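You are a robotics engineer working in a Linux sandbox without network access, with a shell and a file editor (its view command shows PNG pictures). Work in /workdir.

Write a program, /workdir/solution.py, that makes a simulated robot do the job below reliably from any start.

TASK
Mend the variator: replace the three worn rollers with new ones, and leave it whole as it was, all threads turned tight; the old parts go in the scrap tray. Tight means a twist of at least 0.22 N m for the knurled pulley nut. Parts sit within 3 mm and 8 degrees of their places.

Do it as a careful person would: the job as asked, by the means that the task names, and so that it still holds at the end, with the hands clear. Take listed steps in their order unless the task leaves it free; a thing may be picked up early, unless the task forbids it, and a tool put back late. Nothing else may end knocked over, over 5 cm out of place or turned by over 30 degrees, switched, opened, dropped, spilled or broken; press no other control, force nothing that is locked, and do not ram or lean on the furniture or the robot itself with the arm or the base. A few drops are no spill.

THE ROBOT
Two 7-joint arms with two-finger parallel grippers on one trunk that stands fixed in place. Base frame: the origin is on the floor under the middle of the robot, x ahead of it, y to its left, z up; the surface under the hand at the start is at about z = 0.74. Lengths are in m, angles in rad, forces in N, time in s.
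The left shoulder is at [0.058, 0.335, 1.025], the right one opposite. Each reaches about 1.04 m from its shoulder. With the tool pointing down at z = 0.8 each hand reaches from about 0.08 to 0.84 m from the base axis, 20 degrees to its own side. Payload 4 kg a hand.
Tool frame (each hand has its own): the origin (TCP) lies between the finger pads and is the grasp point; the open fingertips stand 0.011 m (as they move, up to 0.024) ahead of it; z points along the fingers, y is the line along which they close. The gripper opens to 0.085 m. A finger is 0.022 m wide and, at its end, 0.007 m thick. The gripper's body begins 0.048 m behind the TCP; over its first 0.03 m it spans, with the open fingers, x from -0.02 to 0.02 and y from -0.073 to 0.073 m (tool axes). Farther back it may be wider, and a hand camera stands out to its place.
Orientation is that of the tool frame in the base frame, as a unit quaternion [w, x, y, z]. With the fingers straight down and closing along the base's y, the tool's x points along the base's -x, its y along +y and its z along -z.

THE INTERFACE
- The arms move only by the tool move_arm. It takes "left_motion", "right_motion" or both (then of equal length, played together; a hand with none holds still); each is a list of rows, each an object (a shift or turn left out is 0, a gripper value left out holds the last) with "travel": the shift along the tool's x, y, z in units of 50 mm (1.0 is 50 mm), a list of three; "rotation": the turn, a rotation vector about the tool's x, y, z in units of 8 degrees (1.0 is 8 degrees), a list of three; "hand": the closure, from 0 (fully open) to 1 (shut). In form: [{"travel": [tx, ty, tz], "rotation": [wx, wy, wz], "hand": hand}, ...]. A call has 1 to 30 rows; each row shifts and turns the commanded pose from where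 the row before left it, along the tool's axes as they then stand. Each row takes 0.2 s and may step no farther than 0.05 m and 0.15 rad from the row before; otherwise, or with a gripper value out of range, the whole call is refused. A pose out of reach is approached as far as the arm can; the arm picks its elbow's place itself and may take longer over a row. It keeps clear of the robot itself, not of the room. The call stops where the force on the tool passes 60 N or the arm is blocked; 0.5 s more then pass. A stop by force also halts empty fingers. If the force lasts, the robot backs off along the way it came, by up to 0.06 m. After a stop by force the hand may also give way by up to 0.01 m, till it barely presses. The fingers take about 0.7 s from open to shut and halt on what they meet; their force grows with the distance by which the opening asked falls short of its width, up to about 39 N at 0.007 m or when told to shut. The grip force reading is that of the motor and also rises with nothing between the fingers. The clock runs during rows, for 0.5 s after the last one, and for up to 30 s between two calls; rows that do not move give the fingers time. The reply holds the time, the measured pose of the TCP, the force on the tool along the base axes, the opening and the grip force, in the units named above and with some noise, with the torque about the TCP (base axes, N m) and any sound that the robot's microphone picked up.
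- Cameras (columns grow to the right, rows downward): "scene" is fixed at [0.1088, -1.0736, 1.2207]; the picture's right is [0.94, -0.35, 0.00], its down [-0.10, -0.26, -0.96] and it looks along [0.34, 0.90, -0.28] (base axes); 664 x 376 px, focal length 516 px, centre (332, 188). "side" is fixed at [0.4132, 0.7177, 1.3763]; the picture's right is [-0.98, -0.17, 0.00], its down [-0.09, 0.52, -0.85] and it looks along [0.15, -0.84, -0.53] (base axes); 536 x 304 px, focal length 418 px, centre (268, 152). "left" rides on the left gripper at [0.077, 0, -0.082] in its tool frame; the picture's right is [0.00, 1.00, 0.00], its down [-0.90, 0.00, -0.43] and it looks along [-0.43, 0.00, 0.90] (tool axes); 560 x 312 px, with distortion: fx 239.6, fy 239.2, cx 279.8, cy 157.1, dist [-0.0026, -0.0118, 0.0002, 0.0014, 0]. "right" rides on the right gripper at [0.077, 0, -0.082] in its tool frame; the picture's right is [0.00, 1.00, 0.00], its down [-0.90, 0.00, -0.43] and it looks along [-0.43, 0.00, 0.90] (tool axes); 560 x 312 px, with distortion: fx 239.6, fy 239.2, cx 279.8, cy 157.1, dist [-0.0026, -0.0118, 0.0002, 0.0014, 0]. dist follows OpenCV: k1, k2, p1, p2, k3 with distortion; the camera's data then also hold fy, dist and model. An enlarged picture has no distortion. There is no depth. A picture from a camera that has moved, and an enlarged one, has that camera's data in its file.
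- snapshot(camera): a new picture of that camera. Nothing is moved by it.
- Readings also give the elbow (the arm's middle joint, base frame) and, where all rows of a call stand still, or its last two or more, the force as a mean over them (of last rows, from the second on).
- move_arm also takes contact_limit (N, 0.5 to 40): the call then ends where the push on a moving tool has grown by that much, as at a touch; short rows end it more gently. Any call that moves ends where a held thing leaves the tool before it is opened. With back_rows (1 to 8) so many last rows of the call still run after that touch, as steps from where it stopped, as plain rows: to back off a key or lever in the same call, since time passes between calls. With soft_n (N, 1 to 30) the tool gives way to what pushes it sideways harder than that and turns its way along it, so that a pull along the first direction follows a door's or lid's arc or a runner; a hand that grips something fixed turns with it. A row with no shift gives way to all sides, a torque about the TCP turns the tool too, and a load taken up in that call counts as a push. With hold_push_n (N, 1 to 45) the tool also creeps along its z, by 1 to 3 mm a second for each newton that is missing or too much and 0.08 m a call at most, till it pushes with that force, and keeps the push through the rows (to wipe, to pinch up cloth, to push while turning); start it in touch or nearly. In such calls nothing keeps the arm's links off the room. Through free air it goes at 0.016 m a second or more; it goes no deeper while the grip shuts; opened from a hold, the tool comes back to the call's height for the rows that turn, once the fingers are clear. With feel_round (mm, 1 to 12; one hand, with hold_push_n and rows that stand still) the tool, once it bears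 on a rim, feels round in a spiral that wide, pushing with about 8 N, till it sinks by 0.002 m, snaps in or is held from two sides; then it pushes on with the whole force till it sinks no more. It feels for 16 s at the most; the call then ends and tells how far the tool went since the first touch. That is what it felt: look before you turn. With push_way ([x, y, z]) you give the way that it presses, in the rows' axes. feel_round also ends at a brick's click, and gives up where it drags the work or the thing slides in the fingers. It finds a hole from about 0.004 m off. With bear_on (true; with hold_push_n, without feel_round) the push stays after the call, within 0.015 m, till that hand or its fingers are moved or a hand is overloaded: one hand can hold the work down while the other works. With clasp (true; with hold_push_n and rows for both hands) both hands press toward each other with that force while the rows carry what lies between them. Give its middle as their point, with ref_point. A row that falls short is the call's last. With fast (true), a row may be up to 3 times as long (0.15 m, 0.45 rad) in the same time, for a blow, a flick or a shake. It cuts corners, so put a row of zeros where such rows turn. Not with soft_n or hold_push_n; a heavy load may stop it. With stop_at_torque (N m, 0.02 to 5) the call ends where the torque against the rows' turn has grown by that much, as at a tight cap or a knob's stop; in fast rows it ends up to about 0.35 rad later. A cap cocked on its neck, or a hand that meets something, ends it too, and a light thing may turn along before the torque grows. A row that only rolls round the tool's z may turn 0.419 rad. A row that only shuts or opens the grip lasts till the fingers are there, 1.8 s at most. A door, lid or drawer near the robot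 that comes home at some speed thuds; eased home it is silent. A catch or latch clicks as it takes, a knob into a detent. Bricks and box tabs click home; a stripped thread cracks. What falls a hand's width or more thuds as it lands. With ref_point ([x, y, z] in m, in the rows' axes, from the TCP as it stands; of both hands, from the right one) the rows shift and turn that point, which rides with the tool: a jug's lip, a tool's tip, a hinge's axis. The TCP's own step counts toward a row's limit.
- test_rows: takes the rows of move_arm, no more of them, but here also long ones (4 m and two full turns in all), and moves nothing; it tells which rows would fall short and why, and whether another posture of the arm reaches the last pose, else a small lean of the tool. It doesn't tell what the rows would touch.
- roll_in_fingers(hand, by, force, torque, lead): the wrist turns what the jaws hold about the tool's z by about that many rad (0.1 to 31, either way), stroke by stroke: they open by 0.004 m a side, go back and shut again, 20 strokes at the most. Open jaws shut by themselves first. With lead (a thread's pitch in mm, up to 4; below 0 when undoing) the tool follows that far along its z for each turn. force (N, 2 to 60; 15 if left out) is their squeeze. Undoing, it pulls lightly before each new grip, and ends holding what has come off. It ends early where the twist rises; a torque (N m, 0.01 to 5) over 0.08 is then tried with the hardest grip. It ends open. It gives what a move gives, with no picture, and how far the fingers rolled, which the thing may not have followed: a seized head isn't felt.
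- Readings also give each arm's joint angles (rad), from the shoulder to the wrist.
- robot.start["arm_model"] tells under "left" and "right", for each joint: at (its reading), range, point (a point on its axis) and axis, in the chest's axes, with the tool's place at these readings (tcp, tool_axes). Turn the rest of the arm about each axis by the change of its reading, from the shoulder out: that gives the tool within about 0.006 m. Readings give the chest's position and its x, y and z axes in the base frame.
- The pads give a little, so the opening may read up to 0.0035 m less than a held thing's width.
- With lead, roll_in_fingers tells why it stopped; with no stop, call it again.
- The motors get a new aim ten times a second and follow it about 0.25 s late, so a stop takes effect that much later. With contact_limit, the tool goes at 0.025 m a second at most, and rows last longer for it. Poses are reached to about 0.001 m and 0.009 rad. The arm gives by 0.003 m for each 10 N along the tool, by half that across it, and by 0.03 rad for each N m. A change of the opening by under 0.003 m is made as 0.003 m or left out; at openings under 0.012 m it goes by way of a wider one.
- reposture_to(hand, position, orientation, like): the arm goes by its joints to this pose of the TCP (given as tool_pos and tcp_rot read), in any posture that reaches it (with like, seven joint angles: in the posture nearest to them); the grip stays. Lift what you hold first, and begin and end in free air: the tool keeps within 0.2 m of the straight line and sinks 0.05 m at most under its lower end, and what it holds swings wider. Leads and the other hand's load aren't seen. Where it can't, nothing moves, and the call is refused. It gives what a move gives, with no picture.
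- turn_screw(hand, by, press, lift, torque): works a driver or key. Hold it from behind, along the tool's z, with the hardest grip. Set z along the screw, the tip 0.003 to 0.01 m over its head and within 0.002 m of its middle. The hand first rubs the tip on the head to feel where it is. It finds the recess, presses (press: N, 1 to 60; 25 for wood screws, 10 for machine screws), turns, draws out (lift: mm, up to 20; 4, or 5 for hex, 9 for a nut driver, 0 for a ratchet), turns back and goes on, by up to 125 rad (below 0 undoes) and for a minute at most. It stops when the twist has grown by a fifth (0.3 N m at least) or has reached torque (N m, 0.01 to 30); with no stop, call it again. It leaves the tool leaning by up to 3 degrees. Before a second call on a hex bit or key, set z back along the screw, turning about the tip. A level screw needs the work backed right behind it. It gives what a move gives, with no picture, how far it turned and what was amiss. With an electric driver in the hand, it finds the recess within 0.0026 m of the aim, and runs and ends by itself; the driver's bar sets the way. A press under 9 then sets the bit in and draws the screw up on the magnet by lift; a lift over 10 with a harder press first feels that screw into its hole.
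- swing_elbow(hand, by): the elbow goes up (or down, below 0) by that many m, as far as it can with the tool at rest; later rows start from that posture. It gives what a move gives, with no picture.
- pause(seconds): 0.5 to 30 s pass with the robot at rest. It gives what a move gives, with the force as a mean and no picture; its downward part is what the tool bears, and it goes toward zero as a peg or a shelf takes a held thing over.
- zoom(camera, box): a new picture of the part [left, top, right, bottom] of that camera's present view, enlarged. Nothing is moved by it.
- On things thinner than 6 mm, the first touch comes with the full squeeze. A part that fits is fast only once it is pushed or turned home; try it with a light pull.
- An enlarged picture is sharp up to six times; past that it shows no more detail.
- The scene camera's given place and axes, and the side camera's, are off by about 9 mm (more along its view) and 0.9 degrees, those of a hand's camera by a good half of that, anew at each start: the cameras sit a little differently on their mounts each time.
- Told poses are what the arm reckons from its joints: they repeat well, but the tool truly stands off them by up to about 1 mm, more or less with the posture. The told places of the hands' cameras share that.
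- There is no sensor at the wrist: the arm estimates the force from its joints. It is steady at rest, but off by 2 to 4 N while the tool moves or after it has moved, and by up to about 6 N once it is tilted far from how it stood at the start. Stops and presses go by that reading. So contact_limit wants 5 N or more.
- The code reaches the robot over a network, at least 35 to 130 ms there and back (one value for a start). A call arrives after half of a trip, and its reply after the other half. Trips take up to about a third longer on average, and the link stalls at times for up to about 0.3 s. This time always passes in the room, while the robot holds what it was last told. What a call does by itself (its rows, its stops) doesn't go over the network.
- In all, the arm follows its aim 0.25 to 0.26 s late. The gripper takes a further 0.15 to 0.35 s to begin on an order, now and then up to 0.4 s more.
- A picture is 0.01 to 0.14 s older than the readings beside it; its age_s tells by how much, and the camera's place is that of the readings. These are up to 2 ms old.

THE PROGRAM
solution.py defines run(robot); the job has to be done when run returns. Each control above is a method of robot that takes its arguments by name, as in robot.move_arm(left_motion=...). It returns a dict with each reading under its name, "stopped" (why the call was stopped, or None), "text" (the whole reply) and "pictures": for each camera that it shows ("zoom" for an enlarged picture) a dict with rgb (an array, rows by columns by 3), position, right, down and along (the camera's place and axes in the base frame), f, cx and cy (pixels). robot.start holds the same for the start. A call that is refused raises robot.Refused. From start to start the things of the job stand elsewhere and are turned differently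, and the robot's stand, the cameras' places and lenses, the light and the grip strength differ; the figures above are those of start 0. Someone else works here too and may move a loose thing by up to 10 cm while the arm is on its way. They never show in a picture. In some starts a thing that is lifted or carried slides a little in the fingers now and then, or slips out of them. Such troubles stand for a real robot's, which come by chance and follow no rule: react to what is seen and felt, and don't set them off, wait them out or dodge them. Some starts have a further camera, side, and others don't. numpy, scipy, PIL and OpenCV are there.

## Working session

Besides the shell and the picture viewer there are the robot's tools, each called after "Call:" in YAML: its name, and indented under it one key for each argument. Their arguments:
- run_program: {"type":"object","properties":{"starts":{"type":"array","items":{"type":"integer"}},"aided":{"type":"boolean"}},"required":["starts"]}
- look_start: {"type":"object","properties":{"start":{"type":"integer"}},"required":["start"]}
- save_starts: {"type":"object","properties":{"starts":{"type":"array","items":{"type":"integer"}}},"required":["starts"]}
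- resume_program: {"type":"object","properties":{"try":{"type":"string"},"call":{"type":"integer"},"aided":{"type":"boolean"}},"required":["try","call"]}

Start 0 reads:
time: 0.0
left_tool_pos: [0.4927, 0.2292, 1.0309]
left_tcp_rot: [0.0, 0.0, 1.0, 0.0]
left_contact_force: [0.0, 0.0, 0.0]
left_wrist_torque: [0.0, 0.0, 0.0]
left_grip_width: 0.0852
left_grasp_force: 0.1
left_joint angles: [-0.326, 0.471, -0.862, 1.47, 0.36, 1.367, 2.585]
left_elbow: [0.2339, 0.3968, 1.4019]
right_tool_pos: [0.5006, -0.2117, 1.061]
right_tcp_rot: [0.001, 0.0, 1.0, 0.0]
right_contact_force: [0.0, 0.0, 0.0]
right_wrist_torque: [0.0, 0.0, 0.0]
right_grip_width: 0.0852
right_grasp_force: 0.1
right_joint angles: [-0.319, 0.517, -0.979, 1.353, 0.424, 1.489, 2.512]
right_elbow: [0.251, -0.4021, 1.3929]
chest position: [0.0002, 0.0, 1.0247]
chest axes: [[1.0, 0.0, 0.0], [0.0, 1.0, 0.0], [0.0, 0.0, 1.0]]
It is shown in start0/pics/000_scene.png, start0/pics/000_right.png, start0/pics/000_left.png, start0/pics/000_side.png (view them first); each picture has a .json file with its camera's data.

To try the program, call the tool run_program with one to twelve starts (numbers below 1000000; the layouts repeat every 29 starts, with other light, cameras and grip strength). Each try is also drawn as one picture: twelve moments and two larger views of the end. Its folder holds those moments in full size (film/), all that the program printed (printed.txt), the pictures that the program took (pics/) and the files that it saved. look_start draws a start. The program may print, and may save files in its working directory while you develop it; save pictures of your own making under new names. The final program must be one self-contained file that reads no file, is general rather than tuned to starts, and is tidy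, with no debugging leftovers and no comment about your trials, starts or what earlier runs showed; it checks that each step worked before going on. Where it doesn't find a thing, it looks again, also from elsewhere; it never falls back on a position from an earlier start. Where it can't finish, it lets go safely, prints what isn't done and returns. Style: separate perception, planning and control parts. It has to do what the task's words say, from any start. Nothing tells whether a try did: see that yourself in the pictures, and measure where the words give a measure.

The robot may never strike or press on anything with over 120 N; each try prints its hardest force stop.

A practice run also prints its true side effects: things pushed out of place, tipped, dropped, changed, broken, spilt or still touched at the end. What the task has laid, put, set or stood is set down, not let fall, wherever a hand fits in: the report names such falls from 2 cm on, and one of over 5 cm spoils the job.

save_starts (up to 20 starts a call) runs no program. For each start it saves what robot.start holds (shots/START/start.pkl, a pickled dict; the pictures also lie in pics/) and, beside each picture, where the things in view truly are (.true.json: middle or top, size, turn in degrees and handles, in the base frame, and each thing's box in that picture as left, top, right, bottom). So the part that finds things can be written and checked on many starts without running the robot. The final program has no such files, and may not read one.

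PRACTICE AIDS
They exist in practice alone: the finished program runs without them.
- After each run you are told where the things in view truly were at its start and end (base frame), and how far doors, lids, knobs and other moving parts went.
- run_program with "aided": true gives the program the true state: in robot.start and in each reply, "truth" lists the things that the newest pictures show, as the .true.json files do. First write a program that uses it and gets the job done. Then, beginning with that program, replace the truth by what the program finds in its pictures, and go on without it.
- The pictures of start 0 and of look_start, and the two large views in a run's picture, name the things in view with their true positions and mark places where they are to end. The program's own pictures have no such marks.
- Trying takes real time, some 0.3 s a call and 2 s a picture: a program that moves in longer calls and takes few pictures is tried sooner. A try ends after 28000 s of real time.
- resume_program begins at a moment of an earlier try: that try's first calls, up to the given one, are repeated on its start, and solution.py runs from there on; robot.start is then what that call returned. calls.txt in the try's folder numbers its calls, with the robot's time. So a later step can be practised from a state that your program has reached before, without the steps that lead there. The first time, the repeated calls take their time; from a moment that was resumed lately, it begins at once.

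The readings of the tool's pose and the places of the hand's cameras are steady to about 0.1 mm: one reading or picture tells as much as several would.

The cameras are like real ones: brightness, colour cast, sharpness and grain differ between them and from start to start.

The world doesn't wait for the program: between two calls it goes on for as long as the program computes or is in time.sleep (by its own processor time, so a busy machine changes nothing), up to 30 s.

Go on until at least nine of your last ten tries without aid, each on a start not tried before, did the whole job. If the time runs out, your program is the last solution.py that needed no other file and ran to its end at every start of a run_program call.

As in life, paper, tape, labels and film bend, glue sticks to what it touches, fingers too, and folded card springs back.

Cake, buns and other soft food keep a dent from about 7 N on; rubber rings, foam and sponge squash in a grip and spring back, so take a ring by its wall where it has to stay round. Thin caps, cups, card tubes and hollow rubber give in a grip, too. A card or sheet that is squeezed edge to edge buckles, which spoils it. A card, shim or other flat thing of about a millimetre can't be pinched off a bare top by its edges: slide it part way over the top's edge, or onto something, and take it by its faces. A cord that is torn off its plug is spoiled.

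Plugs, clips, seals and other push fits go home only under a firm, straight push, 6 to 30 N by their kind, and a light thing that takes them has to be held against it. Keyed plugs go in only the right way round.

```bash
cd /workdir; ls -laR . | head -50; for f in start0/pics/*.json; do echo $f; cat $f; echo; done; nproc; free -g; python3 -c "import numpy, scipy, cv2, PIL; print(numpy.__version__, scipy.__version__, cv2.__version__, PIL.__version__)"; python3 --version; pip list 2>/dev/null
```

```text
.:
total 16
drwxr-xr-x  4 agent agent 4096 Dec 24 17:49 .
drwxr-xr-x 22 root  root  4096 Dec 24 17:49 ..
drwxr-xr-x  2 agent agent 4096 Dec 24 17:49 pics
drwxr-xr-x  3 agent agent 4096 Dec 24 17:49 start0

./pics:
total 8
drwxr-xr-x 2 agent agent 4096 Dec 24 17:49 .
drwxr-xr-x 4 agent agent 4096 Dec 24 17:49 ..

./start0:
total 12
drwxr-xr-x 3 agent agent 4096 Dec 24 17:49 .
drwxr-xr-x 4 agent agent 4096 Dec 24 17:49 ..
drwxr-xr-x 2 agent agent 4096 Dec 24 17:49 pics

./start0/pics:
total 1120
drwxr-xr-x 2 agent agent   4096 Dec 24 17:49 .
drwxr-xr-x 3 agent agent   4096 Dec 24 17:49 ..
-rw-r--r-- 1 agent agent    269 Jan  1  1970 000_left.json
-rw-r--r-- 1 agent agent 234710 Jan  1  1970 000_left.png
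-rw-r--r-- 1 agent agent    274 Jan  1  1970 000_right.json
-rw-r--r-- 1 agent agent 282487 Jan  1  1970 000_right.png
-rw-r--r-- 1 agent agent    197 Jan  1  1970 000_scene.json
-rw-r--r-- 1 agent agent 367932 Jan  1  1970 000_scene.png
-rw-r--r-- 1 agent agent    199 Jan  1  1970 000_side.json
-rw-r--r-- 1 agent agent 230646 Jan  1  1970 000_side.png
start0/pics/000_left.json
{"position": [0.4166, 0.2289, 1.1123], "right": [-0.001, 1.0, 0.0004], "down": [0.9029, 0.0008, 0.43], "along": [0.43, 0.0008, -0.9029], "f": 239.6, "cx": 279.8, "cy": 157.1, "fy": 239.2, "dist": [-0.0026, -0.0118, 0.0002, 0.0014, 0], "model": "radial", "age_s": 0.131}
start0/pics/000_right.json
{"position": [0.423, -0.2125, 1.1428], "right": [-0.0007, 1.0, 0.0003], "down": [0.9021, 0.0006, 0.4316], "along": [0.4316, 0.0006, -0.9021], "f": 239.6, "cx": 279.8, "cy": 157.1, "fy": 239.2, "dist": [-0.0026, -0.0118, 0.0002, 0.0014, 0], "model": "radial", "age_s": 0.134}
start0/pics/000_scene.json
{"position": [0.1088, -1.0736, 1.2207], "right": [0.9352, -0.3541, 0.0], "down": [-0.0991, -0.2616, -0.9601], "along": [0.34, 0.8979, -0.2798], "f": 516.5, "cx": 332.0, "cy": 188.0, "age_s": 0.117}
start0/pics/000_side.json
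{"position": [0.4132, 0.7177, 1.3763], "right": [-0.9846, -0.1747, 0.0], "down": [-0.0925, 0.5212, -0.8484], "along": [0.1483, -0.8354, -0.5293], "f": 417.6, "cx": 268.0, "cy": 152.0, "age_s": 0.126}
2
               total        used        free      shared  buff/cache   available
Mem:               3           0           3           0           0           3
Swap:              0           0           0
2.3.5 1.16.1 4.12.0 12.3.0
Python 3.13.15
```

View /workdir/start0/pics/000_scene.png

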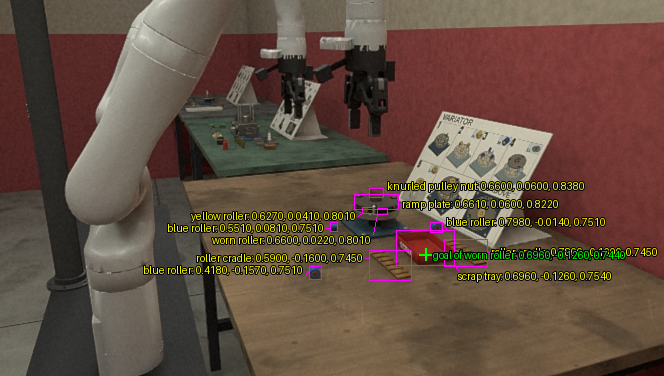

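View /workdir/start0/pics/000_right.png

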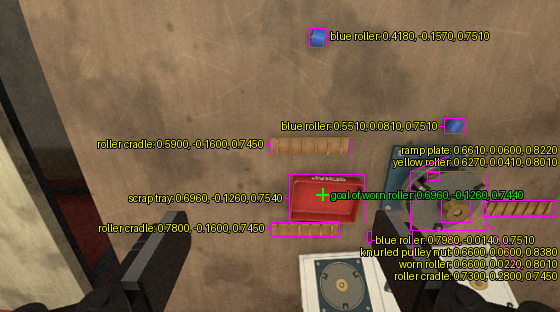

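View /workdir/start0/pics/000_left.png

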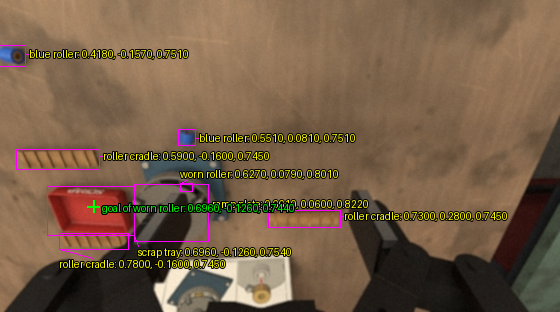

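View /workdir/start0/pics/000_side.png

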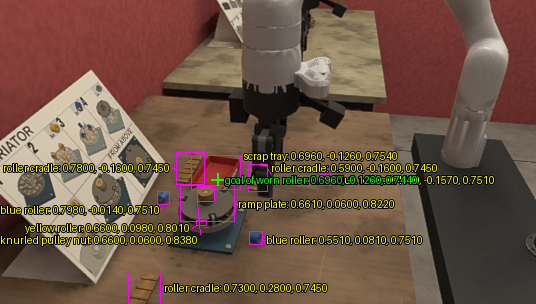

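Call:
save_starts:
  starts: [0,1,2,3,4,5,6,7,8,9,10,11,12,13,14,15,16,17,18,19]

```text
shots/0: start.pkl, pics/000_scene.true.json, pics/000_right.true.json, pics/000_left.true.json, pics/000_side.true.json
shots/1: start.pkl, pics/000_scene.true.json, pics/000_right.true.json, pics/000_left.true.json, pics/000_side.true.json
shots/2: start.pkl, pics/000_scene.true.json, pics/000_right.true.json, pics/000_left.true.json, pics/000_side.true.json
shots/3: start.pkl, pics/000_scene.true.json, pics/000_right.true.json, pics/000_left.true.json, pics/000_side.true.json
shots/4: start.pkl, pics/000_scene.true.json, pics/000_right.true.json, pics/000_left.true.json, pics/000_side.true.json
shots/5: start.pkl, pics/000_scene.true.json, pics/000_right.true.json, pics/000_left.true.json, pics/000_side.true.json
shots/6: start.pkl, pics/000_scene.true.json, pics/000_right.true.json, pics/000_left.true.json, pics/000_side.true.json
shots/7: start.pkl, pics/000_scene.true.json, pics/000_right.true.json, pics/000_left.true.json, pics/000_side.true.json
shots/8: start.pkl, pics/000_scene.true.json, pics/000_right.true.json, pics/000_left.true.json, pics/000_side.true.json
shots/9: start.pkl, pics/000_scene.true.json, pics/000_right.true.json, pics/000_left.true.json, pics/000_side.true.json
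shots/10: start.pkl, pics/000_scene.true.json, pics/000_right.true.json, pics/000_left.true.json, pics/000_side.true.json
shots/11: start.pkl, pics/000_scene.true.json, pics/000_right.true.json, pics/000_left.true.json, pics/000_side.true.json
shots/12: start.pkl, pics/000_scene.true.json, pics/000_right.true.json, pics/000_left.true.json, pics/000_side.true.json
shots/13: start.pkl, pics/000_scene.true.json, pics/000_right.true.json, pics/000_left.true.json, pics/000_side.true.json
shots/14: start.pkl, pics/000_scene.true.json, pics/000_right.true.json, pics/000_left.true.json, pics/000_side.true.json
shots/15: start.pkl, pics/000_scene.true.json, pics/000_right.true.json, pics/000_left.true.json, pics/000_side.true.json
shots/16: start.pkl, pics/000_scene.true.json, pics/000_right.true.json, pics/000_left.true.json, pics/000_side.true.json
shots/17: start.pkl, pics/000_scene.true.json, pics/000_right.true.json, pics/000_left.true.json, pics/000_side.true.json
shots/18: start.pkl, pics/000_scene.true.json, pics/000_right.true.json, pics/000_left.true.json, pics/000_side.true.json
shots/19: start.pkl, pics/000_scene.true.json, pics/000_right.true.json, pics/000_left.true.json, pics/000_side.true.json
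```

Call:
save_starts:
  starts: [20,21,22,23,24,25,26,27,28]

```text
shots/20: start.pkl, pics/000_scene.true.json, pics/000_right.true.json, pics/000_left.true.json, pics/000_side.true.json
shots/21: start.pkl, pics/000_scene.true.json, pics/000_right.true.json, pics/000_left.true.json, pics/000_side.true.json
shots/22: start.pkl, pics/000_scene.true.json, pics/000_right.true.json, pics/000_left.true.json, pics/000_side.true.json
shots/23: start.pkl, pics/000_scene.true.json, pics/000_right.true.json, pics/000_left.true.json, pics/000_side.true.json
shots/24: start.pkl, pics/000_scene.true.json, pics/000_right.true.json, pics/000_left.true.json, pics/000_side.true.json
shots/25: start.pkl, pics/000_scene.true.json, pics/000_right.true.json, pics/000_left.true.json, pics/000_side.true.json
shots/26: start.pkl, pics/000_scene.true.json, pics/000_right.true.json, pics/000_left.true.json, pics/000_side.true.json
shots/27: start.pkl, pics/000_scene.true.json, pics/000_right.true.json, pics/000_left.true.json, pics/000_side.true.json
shots/28: start.pkl, pics/000_scene.true.json, pics/000_right.true.json, pics/000_left.true.json, pics/000_side.true.json
```

```bash
cd /workdir; ls -R shots/0; for f in shots/0/pics/*.true.json; do echo $f; cat $f; echo; done; python3 -c "
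import pickle
d=pickle.load(open('shots/0/start.pkl','rb'))
for k,v in d.items():
    if k=='pictures':
        for c,p in v.items(): print(c,{a:(b if a!='rgb' else b.shape) for a,b in p.items()})
    else: print(k,':',v)
"
```

```text
shots/0:
pics
start.pkl

shots/0/pics:
000_left.json
000_left.png
000_left.true.json
000_right.json
000_right.png
000_right.true.json
000_scene.json
000_scene.png
000_scene.true.json
000_side.json
000_side.png
000_side.true.json
shots/0/pics/000_left.true.json
{"time_s": 0.0, "things": [{"name": "blue roller", "centre": [0.551, 0.081, 0.751], "size": [0.023, 0.018, 0.023], "yaw": 71.0, "tilt": 0, "foot_top_z": [0.74, 0.763], "box": [178, 129, 195, 145]}, {"name": "blue roller", "centre": [0.798, -0.014, 0.751], "size": [0.023, 0.018, 0.023], "yaw": 172.0, "tilt": 0, "foot_top_z": [0.74, 0.763]}, {"name": "yellow roller", "centre": [0.66, 0.098, 0.801], "size": [0.023, 0.018, 0.023], "yaw": 90.0, "tilt": 0, "foot_top_z": [0.79, 0.813]}, {"name": "blue roller", "centre": [0.418, -0.157, 0.751], "size": [0.023, 0.018, 0.023], "yaw": -13.0, "tilt": 0, "foot_top_z": [0.74, 0.763], "box": [-2, 45, 25, 66]}, {"name": "yellow roller", "centre": [0.627, 0.041, 0.801], "size": [0.023, 0.018, 0.023], "yaw": -150.0, "tilt": 0, "foot_top_z": [0.79, 0.813]}, {"name": "ramp plate", "centre": [0.661, 0.06, 0.822], "size": [0.114, 0.115, 0.017], "yaw": -90.0, "tilt": 0, "foot_top_z": [0.814, 0.831], "box": [134, 184, 208, 241]}, {"name": "knurled pulley nut", "centre": [0.66, 0.06, 0.838], "size": [0.034, 0.034, 0.014], "yaw": -90.0, "tilt": 0, "foot_top_z": [0.831, 0.845]}, {"name": "worn roller", "centre": [0.66, 0.022, 0.801], "size": [0.023, 0.018, 0.023], "yaw": -90.0, "tilt": 0, "foot_top_z": [0.79, 0.813]}, {"name": "worn roller", "centre": [0.627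, 0.079, 0.801], "size": [0.023, 0.018, 0.023], "yaw": 150.0, "tilt": 0, "foot_top_z": [0.79, 0.813], "box": [180, 183, 192, 191]}, {"name": "scrap tray", "top": [0.696, -0.126, 0.744], "size": [0.124, 0.084], "yaw": -94.0}, {"name": "roller cradle", "centre": [0.59, -0.16, 0.745], "size": [0.14, 0.032, 0.01], "yaw": -90.0, "tilt": 0, "foot_top_z": [0.74, 0.75], "box": [16, 149, 99, 169]}, {"name": "roller cradle", "centre": [0.73, 0.28, 0.745], "size": [0.14, 0.032, 0.01], "yaw": -90.0, "tilt": 0, "foot_top_z": [0.74, 0.75], "box": [268, 210, 340, 227]}, {"name": "scrap tray", "centre": [0.696, -0.126, 0.754], "size": [0.13, 0.09, 0.028], "yaw": -94.0, "tilt": 0, "foot_top_z": [0.74, 0.768], "box": [47, 186, 134, 235]}, {"name": "roller cradle", "centre": [0.78, -0.16, 0.745], "size": [0.14, 0.032, 0.01], "yaw": -90.0, "tilt": 0, "foot_top_z": [0.74, 0.75], "box": [59, 233, 128, 249]}]}
shots/0/pics/000_right.true.json
{"time_s": 0.0, "things": [{"name": "blue roller", "centre": [0.551, 0.081, 0.751], "size": [0.023, 0.018, 0.023], "yaw": 71.0, "tilt": 0, "foot_top_z": [0.74, 0.763], "box": [444, 118, 465, 133]}, {"name": "blue roller", "centre": [0.798, -0.014, 0.751], "size": [0.023, 0.018, 0.023], "yaw": 172.0, "tilt": 0, "foot_top_z": [0.74, 0.763], "box": [367, 231, 371, 242]}, {"name": "yellow roller", "centre": [0.66, 0.098, 0.801], "size": [0.023, 0.018, 0.023], "yaw": 90.0, "tilt": 0, "foot_top_z": [0.79, 0.813]}, {"name": "blue roller", "centre": [0.418, -0.157, 0.751], "size": [0.023, 0.018, 0.023], "yaw": -13.0, "tilt": 0, "foot_top_z": [0.74, 0.763], "box": [309, 28, 326, 47]}, {"name": "yellow roller", "centre": [0.627, 0.041, 0.801], "size": [0.023, 0.018, 0.023], "yaw": -150.0, "tilt": 0, "foot_top_z": [0.79, 0.813], "box": [427, 172, 439, 180]}, {"name":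 "ramp plate", "centre": [0.661, 0.06, 0.822], "size": [0.114, 0.115, 0.017], "yaw": -90.0, "tilt": 0, "foot_top_z": [0.814, 0.831], "box": [410, 171, 486, 230]}, {"name": "knurled pulley nut", "centre": [0.66, 0.06, 0.838], "size": [0.034, 0.034, 0.014], "yaw": -90.0, "tilt": 0, "foot_top_z": [0.831, 0.845], "box": [441, 199, 470, 222]}, {"name": "worn roller", "centre": [0.66, 0.022, 0.801], "size": [0.023, 0.018, 0.023], "yaw": -90.0, "tilt": 0, "foot_top_z": [0.79, 0.813], "box": [410, 191, 416, 201]}, {"name": "worn roller", "centre": [0.627, 0.079, 0.801], "size": [0.023, 0.018, 0.023], "yaw": 150.0, "tilt": 0, "foot_top_z": [0.79, 0.813]}, {"name": "scrap tray", "top": [0.696, -0.126, 0.744], "size": [0.124, 0.084], "yaw": -94.0}, {"name": "roller cradle", "centre": [0.59, -0.16, 0.745], "size": [0.14, 0.032, 0.01], "yaw": -90.0, "tilt": 0, "foot_top_z": [0.74, 0.75], "box": [270, 137, 350, 155]}, {"name": "roller cradle", "centre": [0.73, 0.28, 0.745], "size": [0.14, 0.032, 0.01], "yaw": -90.0, "tilt": 0, "foot_top_z": [0.74, 0.75], "box": [483, 200, 555, 216]}, {"name": "scrap tray", "centre": [0.696, -0.126, 0.754], "size": [0.13, 0.09, 0.028], "yaw": -94.0, "tilt": 0, "foot_top_z": [0.74, 0.768], "box": [289, 174, 364, 223]}, {"name": "roller cradle", "centre": [0.78, -0.16, 0.745], "size": [0.14, 0.032, 0.01], "yaw": -90.0, "tilt": 0, "foot_top_z": [0.74, 0.75], "box": [271, 222, 339, 236]}]}
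shots/0/pics/000_scene.true.json
{"time_s": 0.0, "things": [{"name": "blue roller", "centre": [0.551, 0.081, 0.751], "size": [0.023, 0.018, 0.023], "yaw": 71.0, "tilt": 0, "foot_top_z": [0.74, 0.763], "box": [330, 222, 337, 231]}, {"name": "blue roller", "centre": [0.798, -0.014, 0.751], "size": [0.023, 0.018, 0.023], "yaw": 172.0, "tilt": 0, "foot_top_z": [0.74, 0.763], "box": [430, 222, 442, 232]}, {"name": "yellow roller", "centre": [0.66, 0.098, 0.801], "size": [0.023, 0.018, 0.023], "yaw": 90.0, "tilt": 0, "foot_top_z": [0.79, 0.813]}, {"name": "blue roller", "centre": [0.418, -0.157, 0.751], "size": [0.023, 0.018, 0.023], "yaw": -13.0, "tilt": 0, "foot_top_z": [0.74, 0.763], "box": [309, 266, 321, 279]}, {"name": "yellow roller", "centre": [0.627, 0.041, 0.801], "size": [0.023, 0.018, 0.023], "yaw": -150.0, "tilt": 0, "foot_top_z": [0.79, 0.813], "box": [362, 207, 373, 213]}, {"name": "ramp plate", "centre": [0.661, 0.06, 0.822], "size": [0.114, 0.115, 0.017], "yaw": -90.0, "tilt": 0, "foot_top_z": [0.814, 0.831], "box": [354, 194, 398, 209]}, {"name": "knurled pulley nut", "centre": [0.66, 0.06, 0.838], "size": [0.034, 0.034, 0.014], "yaw": -90.0, "tilt": 0, "foot_top_z": [0.831, 0.845], "box": [369, 188, 383, 197]}, {"name": "worn roller", "centre": [0.66, 0.022, 0.801], "size": [0.023, 0.018, 0.023], "yaw": -90.0, "tilt": 0, "foot_top_z": [0.79, 0.813], "box": [377, 208, 387, 214]}, {"name": "worn roller", "centre": [0.627, 0.079, 0.801], "size": [0.023, 0.018, 0.023], "yaw": 150.0, "tilt": 0, "foot_top_z": [0.79, 0.813]}, {"name": "scrap tray", "top": [0.696, -0.126, 0.744], "size": [0.124, 0.084], "yaw": -94.0}, {"name": "roller cradle", "centre": [0.59, -0.16, 0.745], "size": [0.14, 0.032, 0.01], "yaw": -90.0, "tilt": 0, "foot_top_z": [0.74, 0.75], "box": [369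, 250, 411, 280]}, {"name": "roller cradle", "centre": [0.73, 0.28, 0.745], "size": [0.14, 0.032, 0.01], "yaw": -90.0, "tilt": 0, "foot_top_z": [0.74, 0.75]}, {"name": "scrap tray", "centre": [0.696, -0.126, 0.754], "size": [0.13, 0.09, 0.028], "yaw": -94.0, "tilt": 0, "foot_top_z": [0.74, 0.768], "box": [396, 230, 454, 265]}, {"name": "roller cradle", "centre": [0.78, -0.16, 0.745], "size": [0.14, 0.032, 0.01], "yaw": -90.0, "tilt": 0, "foot_top_z": [0.74, 0.75], "box": [444, 239, 487, 266]}]}
shots/0/pics/000_side.true.json
{"time_s": 0.0, "things": [{"name": "blue roller", "centre": [0.551, 0.081, 0.751], "size": [0.023, 0.018, 0.023], "yaw": 71.0, "tilt": 0, "foot_top_z": [0.74, 0.763], "box": [249, 231, 262, 244]}, {"name": "blue roller", "centre": [0.798, -0.014, 0.751], "size": [0.023, 0.018, 0.023], "yaw": 172.0, "tilt": 0, "foot_top_z": [0.74, 0.763], "box": [157, 191, 169, 204]}, {"name": "yellow roller", "centre": [0.66, 0.098, 0.801], "size": [0.023, 0.018, 0.023], "yaw": 90.0, "tilt": 0, "foot_top_z": [0.79, 0.813], "box": [196, 220, 206, 225]}, {"name": "blue roller", "centre": [0.418, -0.157, 0.751], "size": [0.023, 0.018, 0.023], "yaw": -13.0, "tilt": 0, "foot_top_z": [0.74, 0.763], "box": [320, 174, 331, 185]}, {"name": "yellow roller", "centre": [0.627, 0.041, 0.801], "size": [0.023, 0.018, 0.023], "yaw": -150.0, "tilt": 0, "foot_top_z": [0.79, 0.813]}, {"name": "ramp plate", "centre": [0.661, 0.06, 0.822], "size": [0.114, 0.115, 0.017], "yaw": -90.0, "tilt": 0, "foot_top_z": [0.814, 0.831], "box": [180, 185, 234, 221]}, {"name": "knurled pulley nut", "centre": [0.66, 0.06, 0.838], "size": [0.034, 0.034, 0.014], "yaw": -90.0, "tilt": 0, "foot_top_z": [0.831, 0.845], "box": [197, 186, 214, 201]}, {"name": "worn roller", "centre": [0.66, 0.022, 0.801], "size":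 [0.023, 0.018, 0.023], "yaw": -90.0, "tilt": 0, "foot_top_z": [0.79, 0.813]}, {"name": "worn roller", "centre": [0.627, 0.079, 0.801], "size": [0.023, 0.018, 0.023], "yaw": 150.0, "tilt": 0, "foot_top_z": [0.79, 0.813]}, {"name": "scrap tray", "top": [0.696, -0.126, 0.744], "size": [0.124, 0.084], "yaw": -94.0}, {"name": "roller cradle", "centre": [0.59, -0.16, 0.745], "size": [0.14, 0.032, 0.01], "yaw": -90.0, "tilt": 0, "foot_top_z": [0.74, 0.75], "box": [248, 164, 267, 191]}, {"name": "roller cradle", "centre": [0.73, 0.28, 0.745], "size": [0.14, 0.032, 0.01], "yaw": -90.0, "tilt": 0, "foot_top_z": [0.74, 0.75], "box": [128, 273, 160, 304]}, {"name": "scrap tray", "centre": [0.696, -0.126, 0.754], "size": [0.13, 0.09, 0.028], "yaw": -94.0, "tilt": 0, "foot_top_z": [0.74, 0.768], "box": [191, 155, 240, 189]}, {"name": "roller cradle", "centre": [0.78, -0.16, 0.745], "size": [0.14, 0.032, 0.01], "yaw": -90.0, "tilt": 0, "foot_top_z": [0.74, 0.75], "box": [176, 152, 204, 184]}]}
stopped : None
text : time: 0.0
left_tool_pos: [0.4927, 0.2292, 1.0309]
left_tcp_rot: [0.0, 0.0, 1.0, 0.0]
left_contact_force: [0.0, 0.0, 0.0]
left_wrist_torque: [0.0, 0.0, 0.0]
left_grip_width: 0.0852
left_grasp_force: 0.1
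left_joint angles: [-0.326, 0.471, -0.862, 1.47, 0.36, 1.367, 2.585]
left_elbow: [0.2339, 0.3968, 1.4019]
right_tool_pos: [0.5006, -0.2117, 1.061]
right_tcp_rot: [0.001, 0.0, 1.0, 0.0]
right_contact_force: [0.0, 0.0, 0.0]
right_wrist_torque: [0.0, 0.0, 0.0]
right_grip_width: 0.0852
right_grasp_force: 0.1
right_joint angles: [-0.319, 0.517, -0.979, 1.353, 0.424, 1.489, 2.512]
right_elbow: [0.251, -0.4021, 1.3929]
chest position: [0.0002, 0.0, 1.0247]
chest axes: [[1.0, 0.0, 0.0], [0.0, 1.0, 0.0], [0.0, 0.0, 1.0]]
time : 0.0
left_tool_pos : [0.4927, 0.2292, 1.0309]
left_tcp_rot : [0.0, 0.0, 1.0, 0.0]
left_contact_force : [0.0, 0.0, 0.0]
left_wrist_torque : [0.0, 0.0, 0.0]
left_grip_width : 0.0852
left_grasp_force : 0.1
left_joint angles : [-0.326, 0.471, -0.862, 1.47, 0.36, 1.367, 2.585]
left_elbow : [0.2339, 0.3968, 1.4019]
right_tool_pos : [0.5006, -0.2117, 1.061]
right_tcp_rot : [0.001, 0.0, 1.0, 0.0]
right_contact_force : [0.0, 0.0, 0.0]
right_wrist_torque : [0.0, 0.0, 0.0]
right_grip_width : 0.0852
right_grasp_force : 0.1
right_joint angles : [-0.319, 0.517, -0.979, 1.353, 0.424, 1.489, 2.512]
right_elbow : [0.251, -0.4021, 1.3929]
chest position : [0.0002, 0.0, 1.0247]
chest axes : [[1.0, 0.0, 0.0], [0.0, 1.0, 0.0], [0.0, 0.0, 1.0]]
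scene {'position': array([ 0.1088, -1.0736,  1.2207]), 'right': array([ 0.9352, -0.3541,  0.    ]), 'down': array([-0.0991, -0.2616, -0.9601]), 'along': array([ 0.34  ,  0.8979, -0.2798]), 'f': 516.5, 'cx': 332.0, 'cy': 188.0, 'age_s': 0.117, 'rgb': (376, 664, 3)}
right {'position': array([ 0.423 , -0.2125,  1.1428]), 'right': array([-7.e-04,  1.e+00,  3.e-04]), 'down': array([9.021e-01, 6.000e-04, 4.316e-01]), 'along': array([ 4.316e-01,  6.000e-04, -9.021e-01]), 'f': 239.6, 'cx': 279.8, 'cy': 157.1, 'fy': 239.2, 'dist': array([-0.0026, -0.0118,  0.0002,  0.0014,  0.    ]), 'model': 'radial', 'age_s': 0.134, 'rgb': (312, 560, 3)}
left {'position': array([0.4166, 0.2289, 1.1123]), 'right': array([-1.e-03,  1.e+00,  4.e-04]), 'down': array([9.029e-01, 8.000e-04, 4.300e-01]), 'along': array([ 4.300e-01,  8.000e-04, -9.029e-01]), 'f': 239.6, 'cx': 279.8, 'cy': 157.1, 'fy': 239.2, 'dist': array([-0.0026, -0.0118,  0.0002,  0.0014,  0.    ]), 'model': 'radial', 'age_s': 0.131, 'rgb': (312, 560, 3)}
side {'position': array([0.4132, 0.7177, 1.3763]), 'right': array([-0.9846, -0.1747,  0.    ]), 'down': array([-0.0925,  0.5212, -0.8484]), 'along': array([ 0.1483, -0.8354, -0.5293]), 'f': 417.6, 'cx': 268.0, 'cy': 152.0, 'age_s': 0.126, 'rgb': (304, 536, 3)}
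arm_model : {'left': {'at': [-0.32603, 0.47072, -0.86307, 1.46922, 0.35971, 1.36712, 2.58536], 'range': [[-3.05433, 3.05433], [-2.19911, 2.19911], [-3.05433, 3.05433], [0.03491, 2.53073], [-3.05433, 3.05433], [-2.04204, 2.04204], [-3.05433, 3.05433]], 'point': [[0.06, 0.33, -0.1284], [0.0583, 0.3351, 0.0], [0.1466, 0.3717, 0.1875], [0.2343, 0.3969, 0.3772], [0.4049, 0.2839, 0.3371], [0.4929, 0.2291, 0.3156], [0.4927, 0.229, 0.1481]], 'axis': [[0.0, 0.0, -1.0], [-0.3203, 0.9473, 0.0], [0.4296, 0.1453, 0.8912], [0.4332, 0.8328, -0.3446], [0.8318, -0.5167, -0.2029], [0.5277, 0.8494, 0.0002], [-0.0005, 0.0005, -1.0]], 'slides': [False, False, False, False, False, False, False], 'tcp': [0.4926, 0.2291, 0.0061], 'tool_axes': [[-1.0, -0.0003, 0.0005], [-0.0003, 1.0, 0.0005], [-0.0005, 0.0005, -1.0]]}, 'right': {'at': [-0.31887, 0.51697, -0.97948, 1.35193, 0.42481, 1.48911, 2.51083], 'range': [[-3.05433, 3.05433], [-2.19911, 2.19911], [-3.05433, 3.05433], [0.03491, 2.53073], [-3.05433, 3.05433], [-2.04204, 2.04204], [-3.05433, 3.05433]], 'point': [[0.06, -0.33, -0.1284], [0.0583, -0.3351, 0.0], [0.1551, -0.3738, 0.1829], [0.2505, -0.4015, 0.3684], [0.4151, -0.2742, 0.3543], [0.5003, -0.2119, 0.3458], [0.5004, -0.2116, 0.1783]], 'axis': [[0.0, 0.0, 1.0], [0.3135, 0.9496, 0.0], [-0.4693, 0.155, -0.8693], [-0.5106, 0.7556, 0.4104], [-0.8051, -0.5877, 0.0802], [-0.5896, 0.8077, -0.0005], [-0.0014, -0.0005, 1.0]], 'slides': [False, False, False, False, False, False, False], 'tcp': [0.5006, -0.2116, 0.0363], 'tool_axes': [[-1.0, 0.0003, -0.0014], [0.0003, 1.0, 0.0005], [0.0014, 0.0005, -1.0]]}}
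```

```bash
cd /workdir; cat > summ.py <<'EOF'
import pickle, json, glob, numpy as np
for s in range(29):
    d=pickle.load(open(f'shots/{s}/start.pkl','rb'))
    t=json.load(open(f'shots/{s}/pics/000_scene.true.json'))['things']
    print('---',s, d['left_tool_pos'], d['right_tool_pos'], d['chest position'], list(d['pictures']), d['pictures']['left']['rgb'].shape, d['pictures']['left']['f'])
    out=[]
    for th in sorted(t,key=lambda x:x['name']):
        if 'centre' in th:
            n=''.join(w[0] for w in th['name'].split())
            out.append(f"{n}({th['centre'][0]:.3f},{th['centre'][1]:.3f},{th['centre'][2]:.3f}|{th['yaw']:.0f}" + (f"|t{th['tilt']}" if th['tilt'] else '')+')')
    print(' '.join(out))
EOF
python3 summ.py
```

```text
--- 0 [0.4927, 0.2292, 1.0309] [0.5006, -0.2117, 1.061] [0.0002, 0.0, 1.0247] ['scene', 'right', 'left', 'side'] (312, 560, 3) 239.6
br(0.551,0.081,0.751|71) br(0.798,-0.014,0.751|172) br(0.418,-0.157,0.751|-13) kpn(0.660,0.060,0.838|-90) rp(0.661,0.060,0.822|-90) rc(0.590,-0.160,0.745|-90) rc(0.730,0.280,0.745|-90) rc(0.780,-0.160,0.745|-90) st(0.696,-0.126,0.754|-94) wr(0.660,0.022,0.801|-90) wr(0.627,0.079,0.801|150) yr(0.660,0.098,0.801|90) yr(0.627,0.041,0.801|-150)
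--- 1 [0.472, 0.2689, 1.0633] [0.449, -0.0983, 1.0944] [0.0, -0.0, 1.0248] ['scene', 'right', 'left', 'side'] (312, 560, 3) 239.6
br(0.465,-0.079,0.751|-81) br(0.725,0.151,0.751|-142) br(0.522,0.063,0.751|-66|t22) kpn(0.610,0.110,0.838|-90) rp(0.611,0.110,0.822|-90) rc(0.540,-0.110,0.745|-90) rc(0.680,0.330,0.745|-90) rc(0.730,-0.110,0.745|-90) st(0.635,-0.139,0.754|-91) wr(0.577,0.129,0.801|150) yr(0.610,0.148,0.801|90) yr(0.577,0.091,0.801|-150)
--- 2 [0.4719, 0.2686, 1.0801] [0.4464, -0.1111, 1.0807] [-0.0001, -0.0, 1.0249] ['scene', 'right', 'left', 'side'] (312, 560, 3) 239.6
br(0.518,0.109,0.752|-7|t57) br(0.400,-0.059,0.751|81) br(0.464,-0.003,0.751|-47) kpn(0.610,0.110,0.838|-90) rp(0.611,0.110,0.822|-90) rc(0.540,-0.110,0.745|-90) rc(0.680,0.330,0.745|-90) rc(0.730,-0.110,0.745|-90) st(0.638,-0.120,0.754|-102) wr(0.610,0.072,0.801|-90) yr(0.643,0.091,0.801|-30) yr(0.577,0.091,0.801|-150)
--- 3 [0.4373, 0.3226, 1.0696] [0.4514, -0.0866, 1.0729] [0.0, 0.0002, 1.0248] ['scene', 'right', 'left', 'side'] (312, 560, 3) 239.6
br(0.400,0.062,0.751|-32) br(0.731,0.202,0.751|28) br(0.577,-0.117,0.751|-158) kpn(0.610,0.210,0.838|-90) rp(0.611,0.210,0.822|-90) rc(0.540,-0.010,0.745|-90) rc(0.680,0.430,0.745|-90) rc(0.730,-0.010,0.745|-90) st(0.635,-0.004,0.754|-107) wr(0.610,0.172,0.801|-90) yr(0.577,0.191,0.801|-150)
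--- 4 [0.4211, 0.1842, 1.0887] [0.5018, -0.2067, 1.0496] [0.0, 0.0, 1.0248] ['scene', 'right', 'left', 'side'] (312, 560, 3) 239.6
br(0.516,-0.013,0.751|-109) br(0.632,0.170,0.751|-142) br(0.548,0.121,0.751|-51) kpn(0.660,0.060,0.838|-90) rp(0.661,0.060,0.822|-90) rc(0.590,-0.160,0.745|-90) rc(0.780,-0.160,0.745|-90) st(0.668,-0.123,0.754|-91) wr(0.627,0.079,0.801|150) yr(0.660,0.098,0.801|90) yr(0.627,0.041,0.801|-150)
--- 5 [0.4842, 0.2467, 1.0244] [0.451, -0.0894, 1.0924] [0.0, 0.0002, 1.0247] ['scene', 'right', 'left', 'side'] (312, 560, 3) 239.6
br(0.563,0.252,0.751|104) br(0.481,0.077,0.751|55) br(0.689,0.008,0.751|85) kpn(0.610,0.110,0.838|-90) rp(0.611,0.110,0.822|-90) rc(0.680,0.330,0.745|-90) rc(0.540,-0.110,0.745|-90) rc(0.730,-0.110,0.745|-90) st(0.643,-0.098,0.754|-89) wr(0.610,0.072,0.801|-90) wr(0.577,0.129,0.801|150) yr(0.577,0.091,0.801|-150)
--- 6 [0.4306, 0.1623, 1.1332] [0.5032, -0.2047, 1.0507] [0.0001, -0.0001, 1.0248] ['scene', 'right', 'left', 'side'] (312, 560, 3) 239.6
br(0.755,-0.223,0.751|119) br(0.516,-0.144,0.751|-29) br(0.547,0.063,0.751|77) kpn(0.660,0.110,0.838|-90) rp(0.661,0.110,0.822|-90) rc(0.590,-0.110,0.745|-90) rc(0.780,-0.110,0.745|-90) st(0.682,-0.119,0.754|-93) wr(0.660,0.072,0.801|-90) yr(0.627,0.091,0.801|-150)
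--- 7 [0.4816, 0.2504, 1.0678] [0.4436, -0.1217, 1.1009] [-0.0001, -0.0, 1.025] ['scene', 'right', 'left', 'side'] (312, 560, 3) 239.6
br(0.596,0.047,0.751|-115) br(0.414,-0.089,0.751|26) br(0.538,-0.073,0.751|62) kpn(0.660,0.160,0.838|-90) rp(0.661,0.160,0.822|-90) rc(0.590,-0.060,0.745|-90) rc(0.730,0.380,0.745|-90) st(0.683,-0.043,0.754|-99) wr(0.627,0.179,0.801|150) yr(0.660,0.198,0.801|90) yr(0.627,0.141,0.801|-150)
--- 8 [0.397, 0.2321, 1.1212] [0.5224, -0.1464, 1.0304] [0.0, -0.0001, 1.0249] ['scene', 'right', 'left', 'side'] (312, 560, 3) 239.6
br(0.439,0.056,0.751|-110) br(0.760,0.138,0.751|-131) br(0.539,0.010,0.751|-158) kpn(0.610,0.110,0.838|-90) rp(0.610,0.110,0.822|-90) rc(0.540,-0.110,0.745|-90) rc(0.730,-0.110,0.745|-90) st(0.651,-0.082,0.754|-89) wr(0.610,0.072,0.801|-90) yr(0.577,0.091,0.801|-150)
--- 9 [0.4259, 0.1733, 1.0585] [0.4119, -0.2049, 1.0997] [-0.0, 0.0, 1.0248] ['scene', 'right', 'left', 'side'] (312, 560, 3) 239.6
br(0.714,0.112,0.751|-43) br(0.421,-0.064,0.751|30) br(0.684,-0.028,0.751|15) kpn(0.610,0.060,0.838|-90) rp(0.611,0.060,0.822|-90) rc(0.540,-0.160,0.745|-90) rc(0.680,0.280,0.745|-90) st(0.642,-0.168,0.754|-100) wr(0.610,0.022,0.801|-90) yr(0.577,0.041,0.801|-150)
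--- 10 [0.4324, 0.1559, 1.0689] [0.4367, -0.1463, 1.118] [0.0, -0.0001, 1.0248] ['scene', 'right', 'left', 'side'] (312, 560, 3) 239.6
br(0.775,-0.029,0.751|159) br(0.548,0.012,0.751|-92) br(0.765,0.020,0.751|-12) kpn(0.660,0.060,0.838|-90) rp(0.661,0.060,0.822|-90) rc(0.590,-0.160,0.745|-90) wr(0.660,0.022,0.801|-90) wr(0.627,0.079,0.801|150) yr(0.627,0.041,0.801|-150)
--- 11 [0.4246, 0.176, 1.1203] [0.4305, -0.1614, 1.1319] [0.0001, -0.0001, 1.0247] ['scene', 'right', 'left', 'side'] (312, 560, 3) 239.6
br(0.821,0.080,0.751|152) br(0.494,0.033,0.751|-155) br(0.548,0.024,0.751|114) kpn(0.710,0.110,0.838|-90) rp(0.710,0.110,0.822|-90) rc(0.640,-0.110,0.745|-90) wr(0.677,0.129,0.801|150) yr(0.710,0.148,0.801|90)
--- 12 [0.4346, 0.1484, 1.0776] [0.4096, -0.2095, 1.1181] [0.0, 0.0001, 1.0248] ['scene', 'right', 'left', 'side'] (312, 560, 3) 239.6
br(0.460,-0.127,0.751|-82) br(0.410,-0.158,0.751|-96) br(0.368,-0.161,0.751|150) kpn(0.610,0.010,0.838|-90) rp(0.610,0.010,0.822|-90) rc(0.540,-0.210,0.745|-90) rc(0.680,0.230,0.745|-90) st(0.626,-0.179,0.754|-82) wr(0.610,-0.028,0.801|-90) wr(0.577,0.029,0.801|150) yr(0.610,0.048,0.801|90) yr(0.577,-0.009,0.801|-150)
--- 13 [0.4685, 0.2753, 1.0948] [0.4421, -0.1258, 1.0578] [-0.0001, -0.0, 1.0247] ['scene', 'right', 'left', 'side'] (312, 560, 3) 239.6
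br(0.506,-0.102,0.751|-38) br(0.767,0.194,0.751|12) br(0.564,-0.011,0.751|-118) kpn(0.660,0.110,0.838|-90) rp(0.660,0.110,0.822|-90) rc(0.590,-0.110,0.745|-90) rc(0.730,0.330,0.745|-90) st(0.688,-0.102,0.754|-94) wr(0.627,0.129,0.801|150) yr(0.660,0.148,0.801|90) yr(0.627,0.091,0.801|-150)
--- 14 [0.3851, 0.2511, 1.1266] [0.4501, -0.0931, 1.0758] [0.0001, -0.0, 1.0249] ['scene', 'right', 'left', 'side'] (312, 560, 3) 239.6
br(0.625,0.206,0.751|128) br(0.569,0.017,0.751|28) br(0.549,0.089,0.751|47) kpn(0.660,0.110,0.838|-90) rp(0.661,0.110,0.822|-90) rc(0.590,-0.110,0.745|-90) st(0.688,-0.087,0.754|-83) wr(0.627,0.129,0.801|150) yr(0.660,0.148,0.801|90) yr(0.627,0.091,0.801|-150)
--- 15 [0.4284, 0.1673, 1.0829] [0.4431, -0.1237, 1.0571] [-0.0, -0.0, 1.0249] ['scene', 'right', 'left', 'side'] (312, 560, 3) 239.6
br(0.643,-0.199,0.751|93) br(0.798,0.009,0.751|162) br(0.565,-0.008,0.751|166) kpn(0.660,0.110,0.838|-90) rp(0.660,0.110,0.822|-90) rc(0.590,-0.110,0.745|-90) st(0.690,-0.052,0.754|-94) wr(0.627,0.129,0.801|150) yr(0.660,0.148,0.801|90) yr(0.627,0.091,0.801|-150)
--- 16 [0.4836, 0.248, 1.0737] [0.4351, -0.1486, 1.0714] [-0.0, 0.0002, 1.0248] ['scene', 'right', 'left', 'side'] (312, 560, 3) 239.6
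br(0.669,0.217,0.751|-56) br(0.554,0.022,0.751|-9) br(0.498,0.098,0.751|1) kpn(0.660,0.110,0.838|-90) rp(0.661,0.110,0.822|-90) rc(0.590,-0.110,0.745|-90) rc(0.730,0.330,0.745|-90) st(0.687,-0.088,0.754|-100) wr(0.627,0.129,0.801|150) yr(0.660,0.148,0.801|90) yr(0.627,0.091,0.801|-150)
--- 17 [0.4191, 0.1884, 1.131] [0.4495, -0.0936, 1.07] [0.0001, 0.0, 1.0248] ['scene', 'right', 'left', 'side'] (312, 560, 3) 239.6
br(0.534,-0.150,0.751|33) br(0.651,-0.127,0.751|-112) br(0.513,0.197,0.751|99) kpn(0.660,0.160,0.838|-90) rp(0.661,0.160,0.822|-90) rc(0.590,-0.060,0.745|-90) st(0.674,-0.029,0.754|-84) wr(0.660,0.122,0.801|-90) yr(0.627,0.141,0.801|-150)
--- 18 [0.4076, 0.213, 1.096] [0.5154, -0.1713, 1.0392] [-0.0001, 0.0001, 1.0247] ['scene', 'right', 'left', 'side'] (312, 560, 3) 239.6
br(0.594,0.172,0.751|165) br(0.403,0.045,0.751|-100) br(0.498,-0.011,0.751|150) kpn(0.610,0.060,0.838|-90) rp(0.611,0.060,0.822|-90) rc(0.540,-0.160,0.745|-90) rc(0.730,-0.160,0.745|-90) st(0.640,-0.113,0.754|-92) wr(0.577,0.079,0.801|150) yr(0.610,0.098,0.801|90) yr(0.577,0.041,0.801|-150)
--- 19 [0.3973, 0.2316, 1.1238] [0.4357, -0.1457, 1.0672] [-0.0001, -0.0001, 1.0247] ['scene', 'right', 'left', 'side'] (312, 560, 3) 239.6
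br(0.503,-0.027,0.752|-36|t58) br(0.581,-0.162,0.751|-100) br(0.700,0.098,0.751|-27) kpn(0.660,0.210,0.838|-90) rp(0.660,0.210,0.822|-90) rc(0.591,-0.004,0.745|-101) st(0.693,-0.032,0.754|-98) wr(0.660,0.172,0.801|-90) yr(0.627,0.191,0.801|-150)
--- 20 [0.4999, 0.2145, 1.0594] [0.4294, -0.1637, 1.1223] [-0.0, 0.0001, 1.025] ['scene', 'right', 'left', 'side'] (312, 560, 3) 239.6
br(0.513,-0.014,0.751|71) br(0.408,-0.125,0.751|-171) br(0.490,0.077,0.751|-154) kpn(0.610,0.060,0.838|-90) rp(0.610,0.060,0.822|-90) rc(0.680,0.280,0.745|-90) rc(0.540,-0.160,0.745|-90) st(0.627,-0.105,0.754|-101) wr(0.610,0.022,0.801|-90) wr(0.577,0.079,0.801|150) yr(0.610,0.098,0.801|90) yr(0.577,0.041,0.801|-150)
--- 21 [0.3856, 0.2496, 1.1284] [0.4379, -0.139, 1.1011] [0.0, -0.0, 1.0248] ['scene', 'right', 'left', 'side'] (312, 560, 3) 239.6
br(0.635,0.044,0.751|-20) br(0.405,-0.061,0.751|31) br(0.540,-0.209,0.751|62) kpn(0.660,0.160,0.838|-90) rp(0.660,0.160,0.822|-90) rc(0.590,-0.060,0.745|-90) st(0.686,-0.062,0.754|-96) wr(0.660,0.122,0.801|-90) yr(0.627,0.141,0.801|-150)
--- 22 [0.4196, 0.1877, 1.1146] [0.4406, -0.1328, 1.0759] [-0.0002, -0.0, 1.0249] ['scene', 'right', 'left', 'side'] (312, 560, 3) 239.6
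br(0.746,0.074,0.751|163) br(0.407,-0.159,0.749|3|t90) br(0.501,0.161,0.751|80) kpn(0.610,0.060,0.838|-90) rp(0.610,0.060,0.822|-90) rc(0.417,-0.062,0.745|-104) rc(0.730,-0.160,0.745|-90) st(0.646,-0.166,0.754|-90) wr(0.610,0.022,0.801|-90) wr(0.577,0.079,0.801|150) yr(0.610,0.098,0.801|90) yr(0.577,0.041,0.801|-150)
--- 23 [0.4363, 0.1449, 1.0464] [0.4288, -0.1656, 1.0655] [-0.0001, 0.0001, 1.0247] ['scene', 'right', 'left', 'side'] (312, 560, 3) 239.6
br(0.763,0.049,0.751|-88) br(0.789,-0.041,0.751|25) br(0.753,-0.134,0.751|5) kpn(0.660,-0.040,0.838|-90) rp(0.661,-0.040,0.822|-90) rc(0.590,-0.260,0.745|-90) rc(0.730,0.180,0.745|-90) st(0.511,-0.073,0.754|-64) wr(0.660,-0.078,0.801|-90) yr(0.627,-0.059,0.801|-150)
--- 24 [0.4307, 0.1615, 1.1159] [0.4073, -0.2132, 1.1065] [-0.0001, -0.0002, 1.0247] ['scene', 'right', 'left', 'side'] (312, 560, 3) 239.6
br(0.524,-0.216,0.751|77) br(0.634,0.175,0.751|49) br(0.480,-0.098,0.751|25) kpn(0.660,0.060,0.838|-90) rp(0.660,0.060,0.822|-90) rc(0.590,-0.160,0.745|-90) st(0.671,-0.186,0.754|87) wr(0.627,0.079,0.801|150) yr(0.660,0.098,0.801|90) yr(0.627,0.041,0.801|-150)
--- 25 [0.4508, 0.3038, 1.0952] [0.4376, -0.1407, 1.1078] [-0.0001, -0.0, 1.0249] ['scene', 'right', 'left', 'side'] (312, 560, 3) 239.6
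br(0.550,0.076,0.751|82) br(0.680,-0.162,0.751|90) br(0.536,-0.172,0.751|-6) kpn(0.660,0.160,0.838|-90) rp(0.661,0.160,0.822|-90) rc(0.590,-0.060,0.745|-90) wr(0.660,0.122,0.801|-90) wr(0.627,0.179,0.801|150) yr(0.627,0.141,0.801|-150)
--- 26 [0.4185, 0.1906, 1.1302] [0.4454, -0.1149, 1.0818] [-0.0002, -0.0001, 1.0248] ['scene', 'right', 'left', 'side'] (312, 560, 3) 239.6
br(0.576,-0.182,0.751|-79) br(0.525,0.014,0.751|108) br(0.511,0.163,0.751|27) kpn(0.660,0.160,0.838|-90) rp(0.661,0.160,0.822|-90) rc(0.590,-0.060,0.745|-90) st(0.690,-0.084,0.754|-79) wr(0.660,0.122,0.801|-90) yr(0.693,0.141,0.801|-30) yr(0.627,0.141,0.801|-150)
--- 27 [0.4449, 0.3114, 1.0892] [0.4507, -0.0914, 1.0566] [0.0, 0.0001, 1.0249] ['scene', 'right', 'left', 'side'] (312, 560, 3) 239.6
br(0.626,-0.209,0.751|6) br(0.643,0.062,0.751|155) br(0.408,0.092,0.751|86) kpn(0.660,0.160,0.838|-90) rp(0.661,0.160,0.822|-90) rc(0.590,-0.060,0.745|-90) st(0.698,-0.033,0.754|-92) wr(0.660,0.122,0.801|-90) wr(0.627,0.179,0.801|150) yr(0.693,0.141,0.801|-30) yr(0.627,0.141,0.801|-150)
--- 28 [0.485, 0.2442, 1.0242] [0.4339, -0.1524, 1.0766] [-0.0, 0.0, 1.0248] ['scene', 'right', 'left', 'side'] (312, 560, 3) 239.6
br(0.722,-0.213,0.751|134) br(0.723,0.247,0.751|151) br(0.527,0.047,0.751|-17) kpn(0.710,0.110,0.838|-90) rp(0.710,0.110,0.822|-90) rc(0.640,-0.110,0.745|-90) rc(0.780,0.330,0.745|-90) st(0.726,-0.109,0.754|-81) wr(0.710,0.072,0.801|-90) wr(0.677,0.129,0.801|150) yr(0.677,0.091,0.801|-150)
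```

```bash
cd /workdir; cat > lib.py <<'EOF'
import numpy as np, cv2, time
from scipy.spatial.transform import Rotation as Rot

def q2R(q):
    return Rot.from_quat([q[1], q[2], q[3], q[0]]).as_matrix()
def R2q(R):
    x,y,z,w = Rot.from_matrix(R).as_quat(); return [float(w),float(x),float(y),float(z)]
DOWN = np.diag([-1.0, 1.0, -1.0])
def Rz(a): return Rot.from_rotvec([0,0,a]).as_matrix()
def down(yaw=0.0, pitch=0.0):
    return Rz(yaw) @ DOWN @ Rot.from_rotvec([0,pitch,0]).as_matrix()

class Arm:
    def __init__(s, robot, side, state):
        s.robot=robot; s.side=side; s.state=state
    @property
    def last(s): return s.state['last']
    @property
    def p(s): return np.array(s.last[s.side+'_tool_pos'])
    @property
    def R(s): return q2R(s.last[s.side+'_tcp_rot'])
    def rows(s, p1, R1, p0=None, R0=None, step=0.04, ang=0.13, hand=None):
        p0 = s.p if p0 is None else p0; R0 = s.R if R0 is None else R0
        rv = Rot.from_matrix(R0.T@R1).as_rotvec()
        n = max(1,int(np.ceil(max(np.linalg.norm(p1-p0)/step, np.linalg.norm(rv)/ang))))
        rows=[]; R=R0
        for i in range(n):
            r={'travel':(R.T@(p1-p0)/n/0.05).tolist(),'rotation':(rv/n/np.radians(8)).tolist()}
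            if hand is not None: r['hand']=hand
            rows.append(r); R=R@Rot.from_rotvec(rv/n).as_matrix()
        return rows
    def send(s, rows, **kw):
        for i in range(0,len(rows),30):
            r = s.robot.move_arm(**{s.side+'_motion':rows[i:i+30]}, **kw)
            s.state['last']=r
            if r['stopped']: print('STOPPED', r['stopped']); break
        return r
    def go(s,p,R=None,step=0.04,hand=None,**kw):
        R = s.R if R is None else R
        return s.send(s.rows(np.array(p,float),R,step=step,hand=hand),**kw)
EOF
cat > e1.py <<'EOF'
def run(robot):
    st={'last':robot.start}
    L=Arm(robot,'left',st); Rr=Arm(robot,'right',st)
    r=robot.zoom(camera='scene',box=[395,100,565,290])
    print(r['text']); print(r.keys())
    r=robot.zoom(camera='scene',box=[325,175,435,240])
    r=robot.zoom(camera='side',box=[160,180,260,260])
    Rr.go([0.5,-0.3,1.06])
    r=L.go([0.66,0.06,0.95],down(0))
    print(r['text']); print(r.keys(), r['pictures'].keys())
    r=robot.zoom(camera='left',box=[180,80,380,260])
    r=L.go([0.72,0.06,0.93],down(0))
    r=robot.zoom(camera='left',box=[180,20,380,200])
    r=L.go([0.72,0.06,1.0],down(0,-0.5))
    r=robot.zoom(camera='left',box=[0,0,560,312])
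    print(r['text'])
    r=robot.snapshot(camera='left')
    print(r['text'])
EOF
cat lib.py e1.py > solution.py
```

```text
(no output)
```

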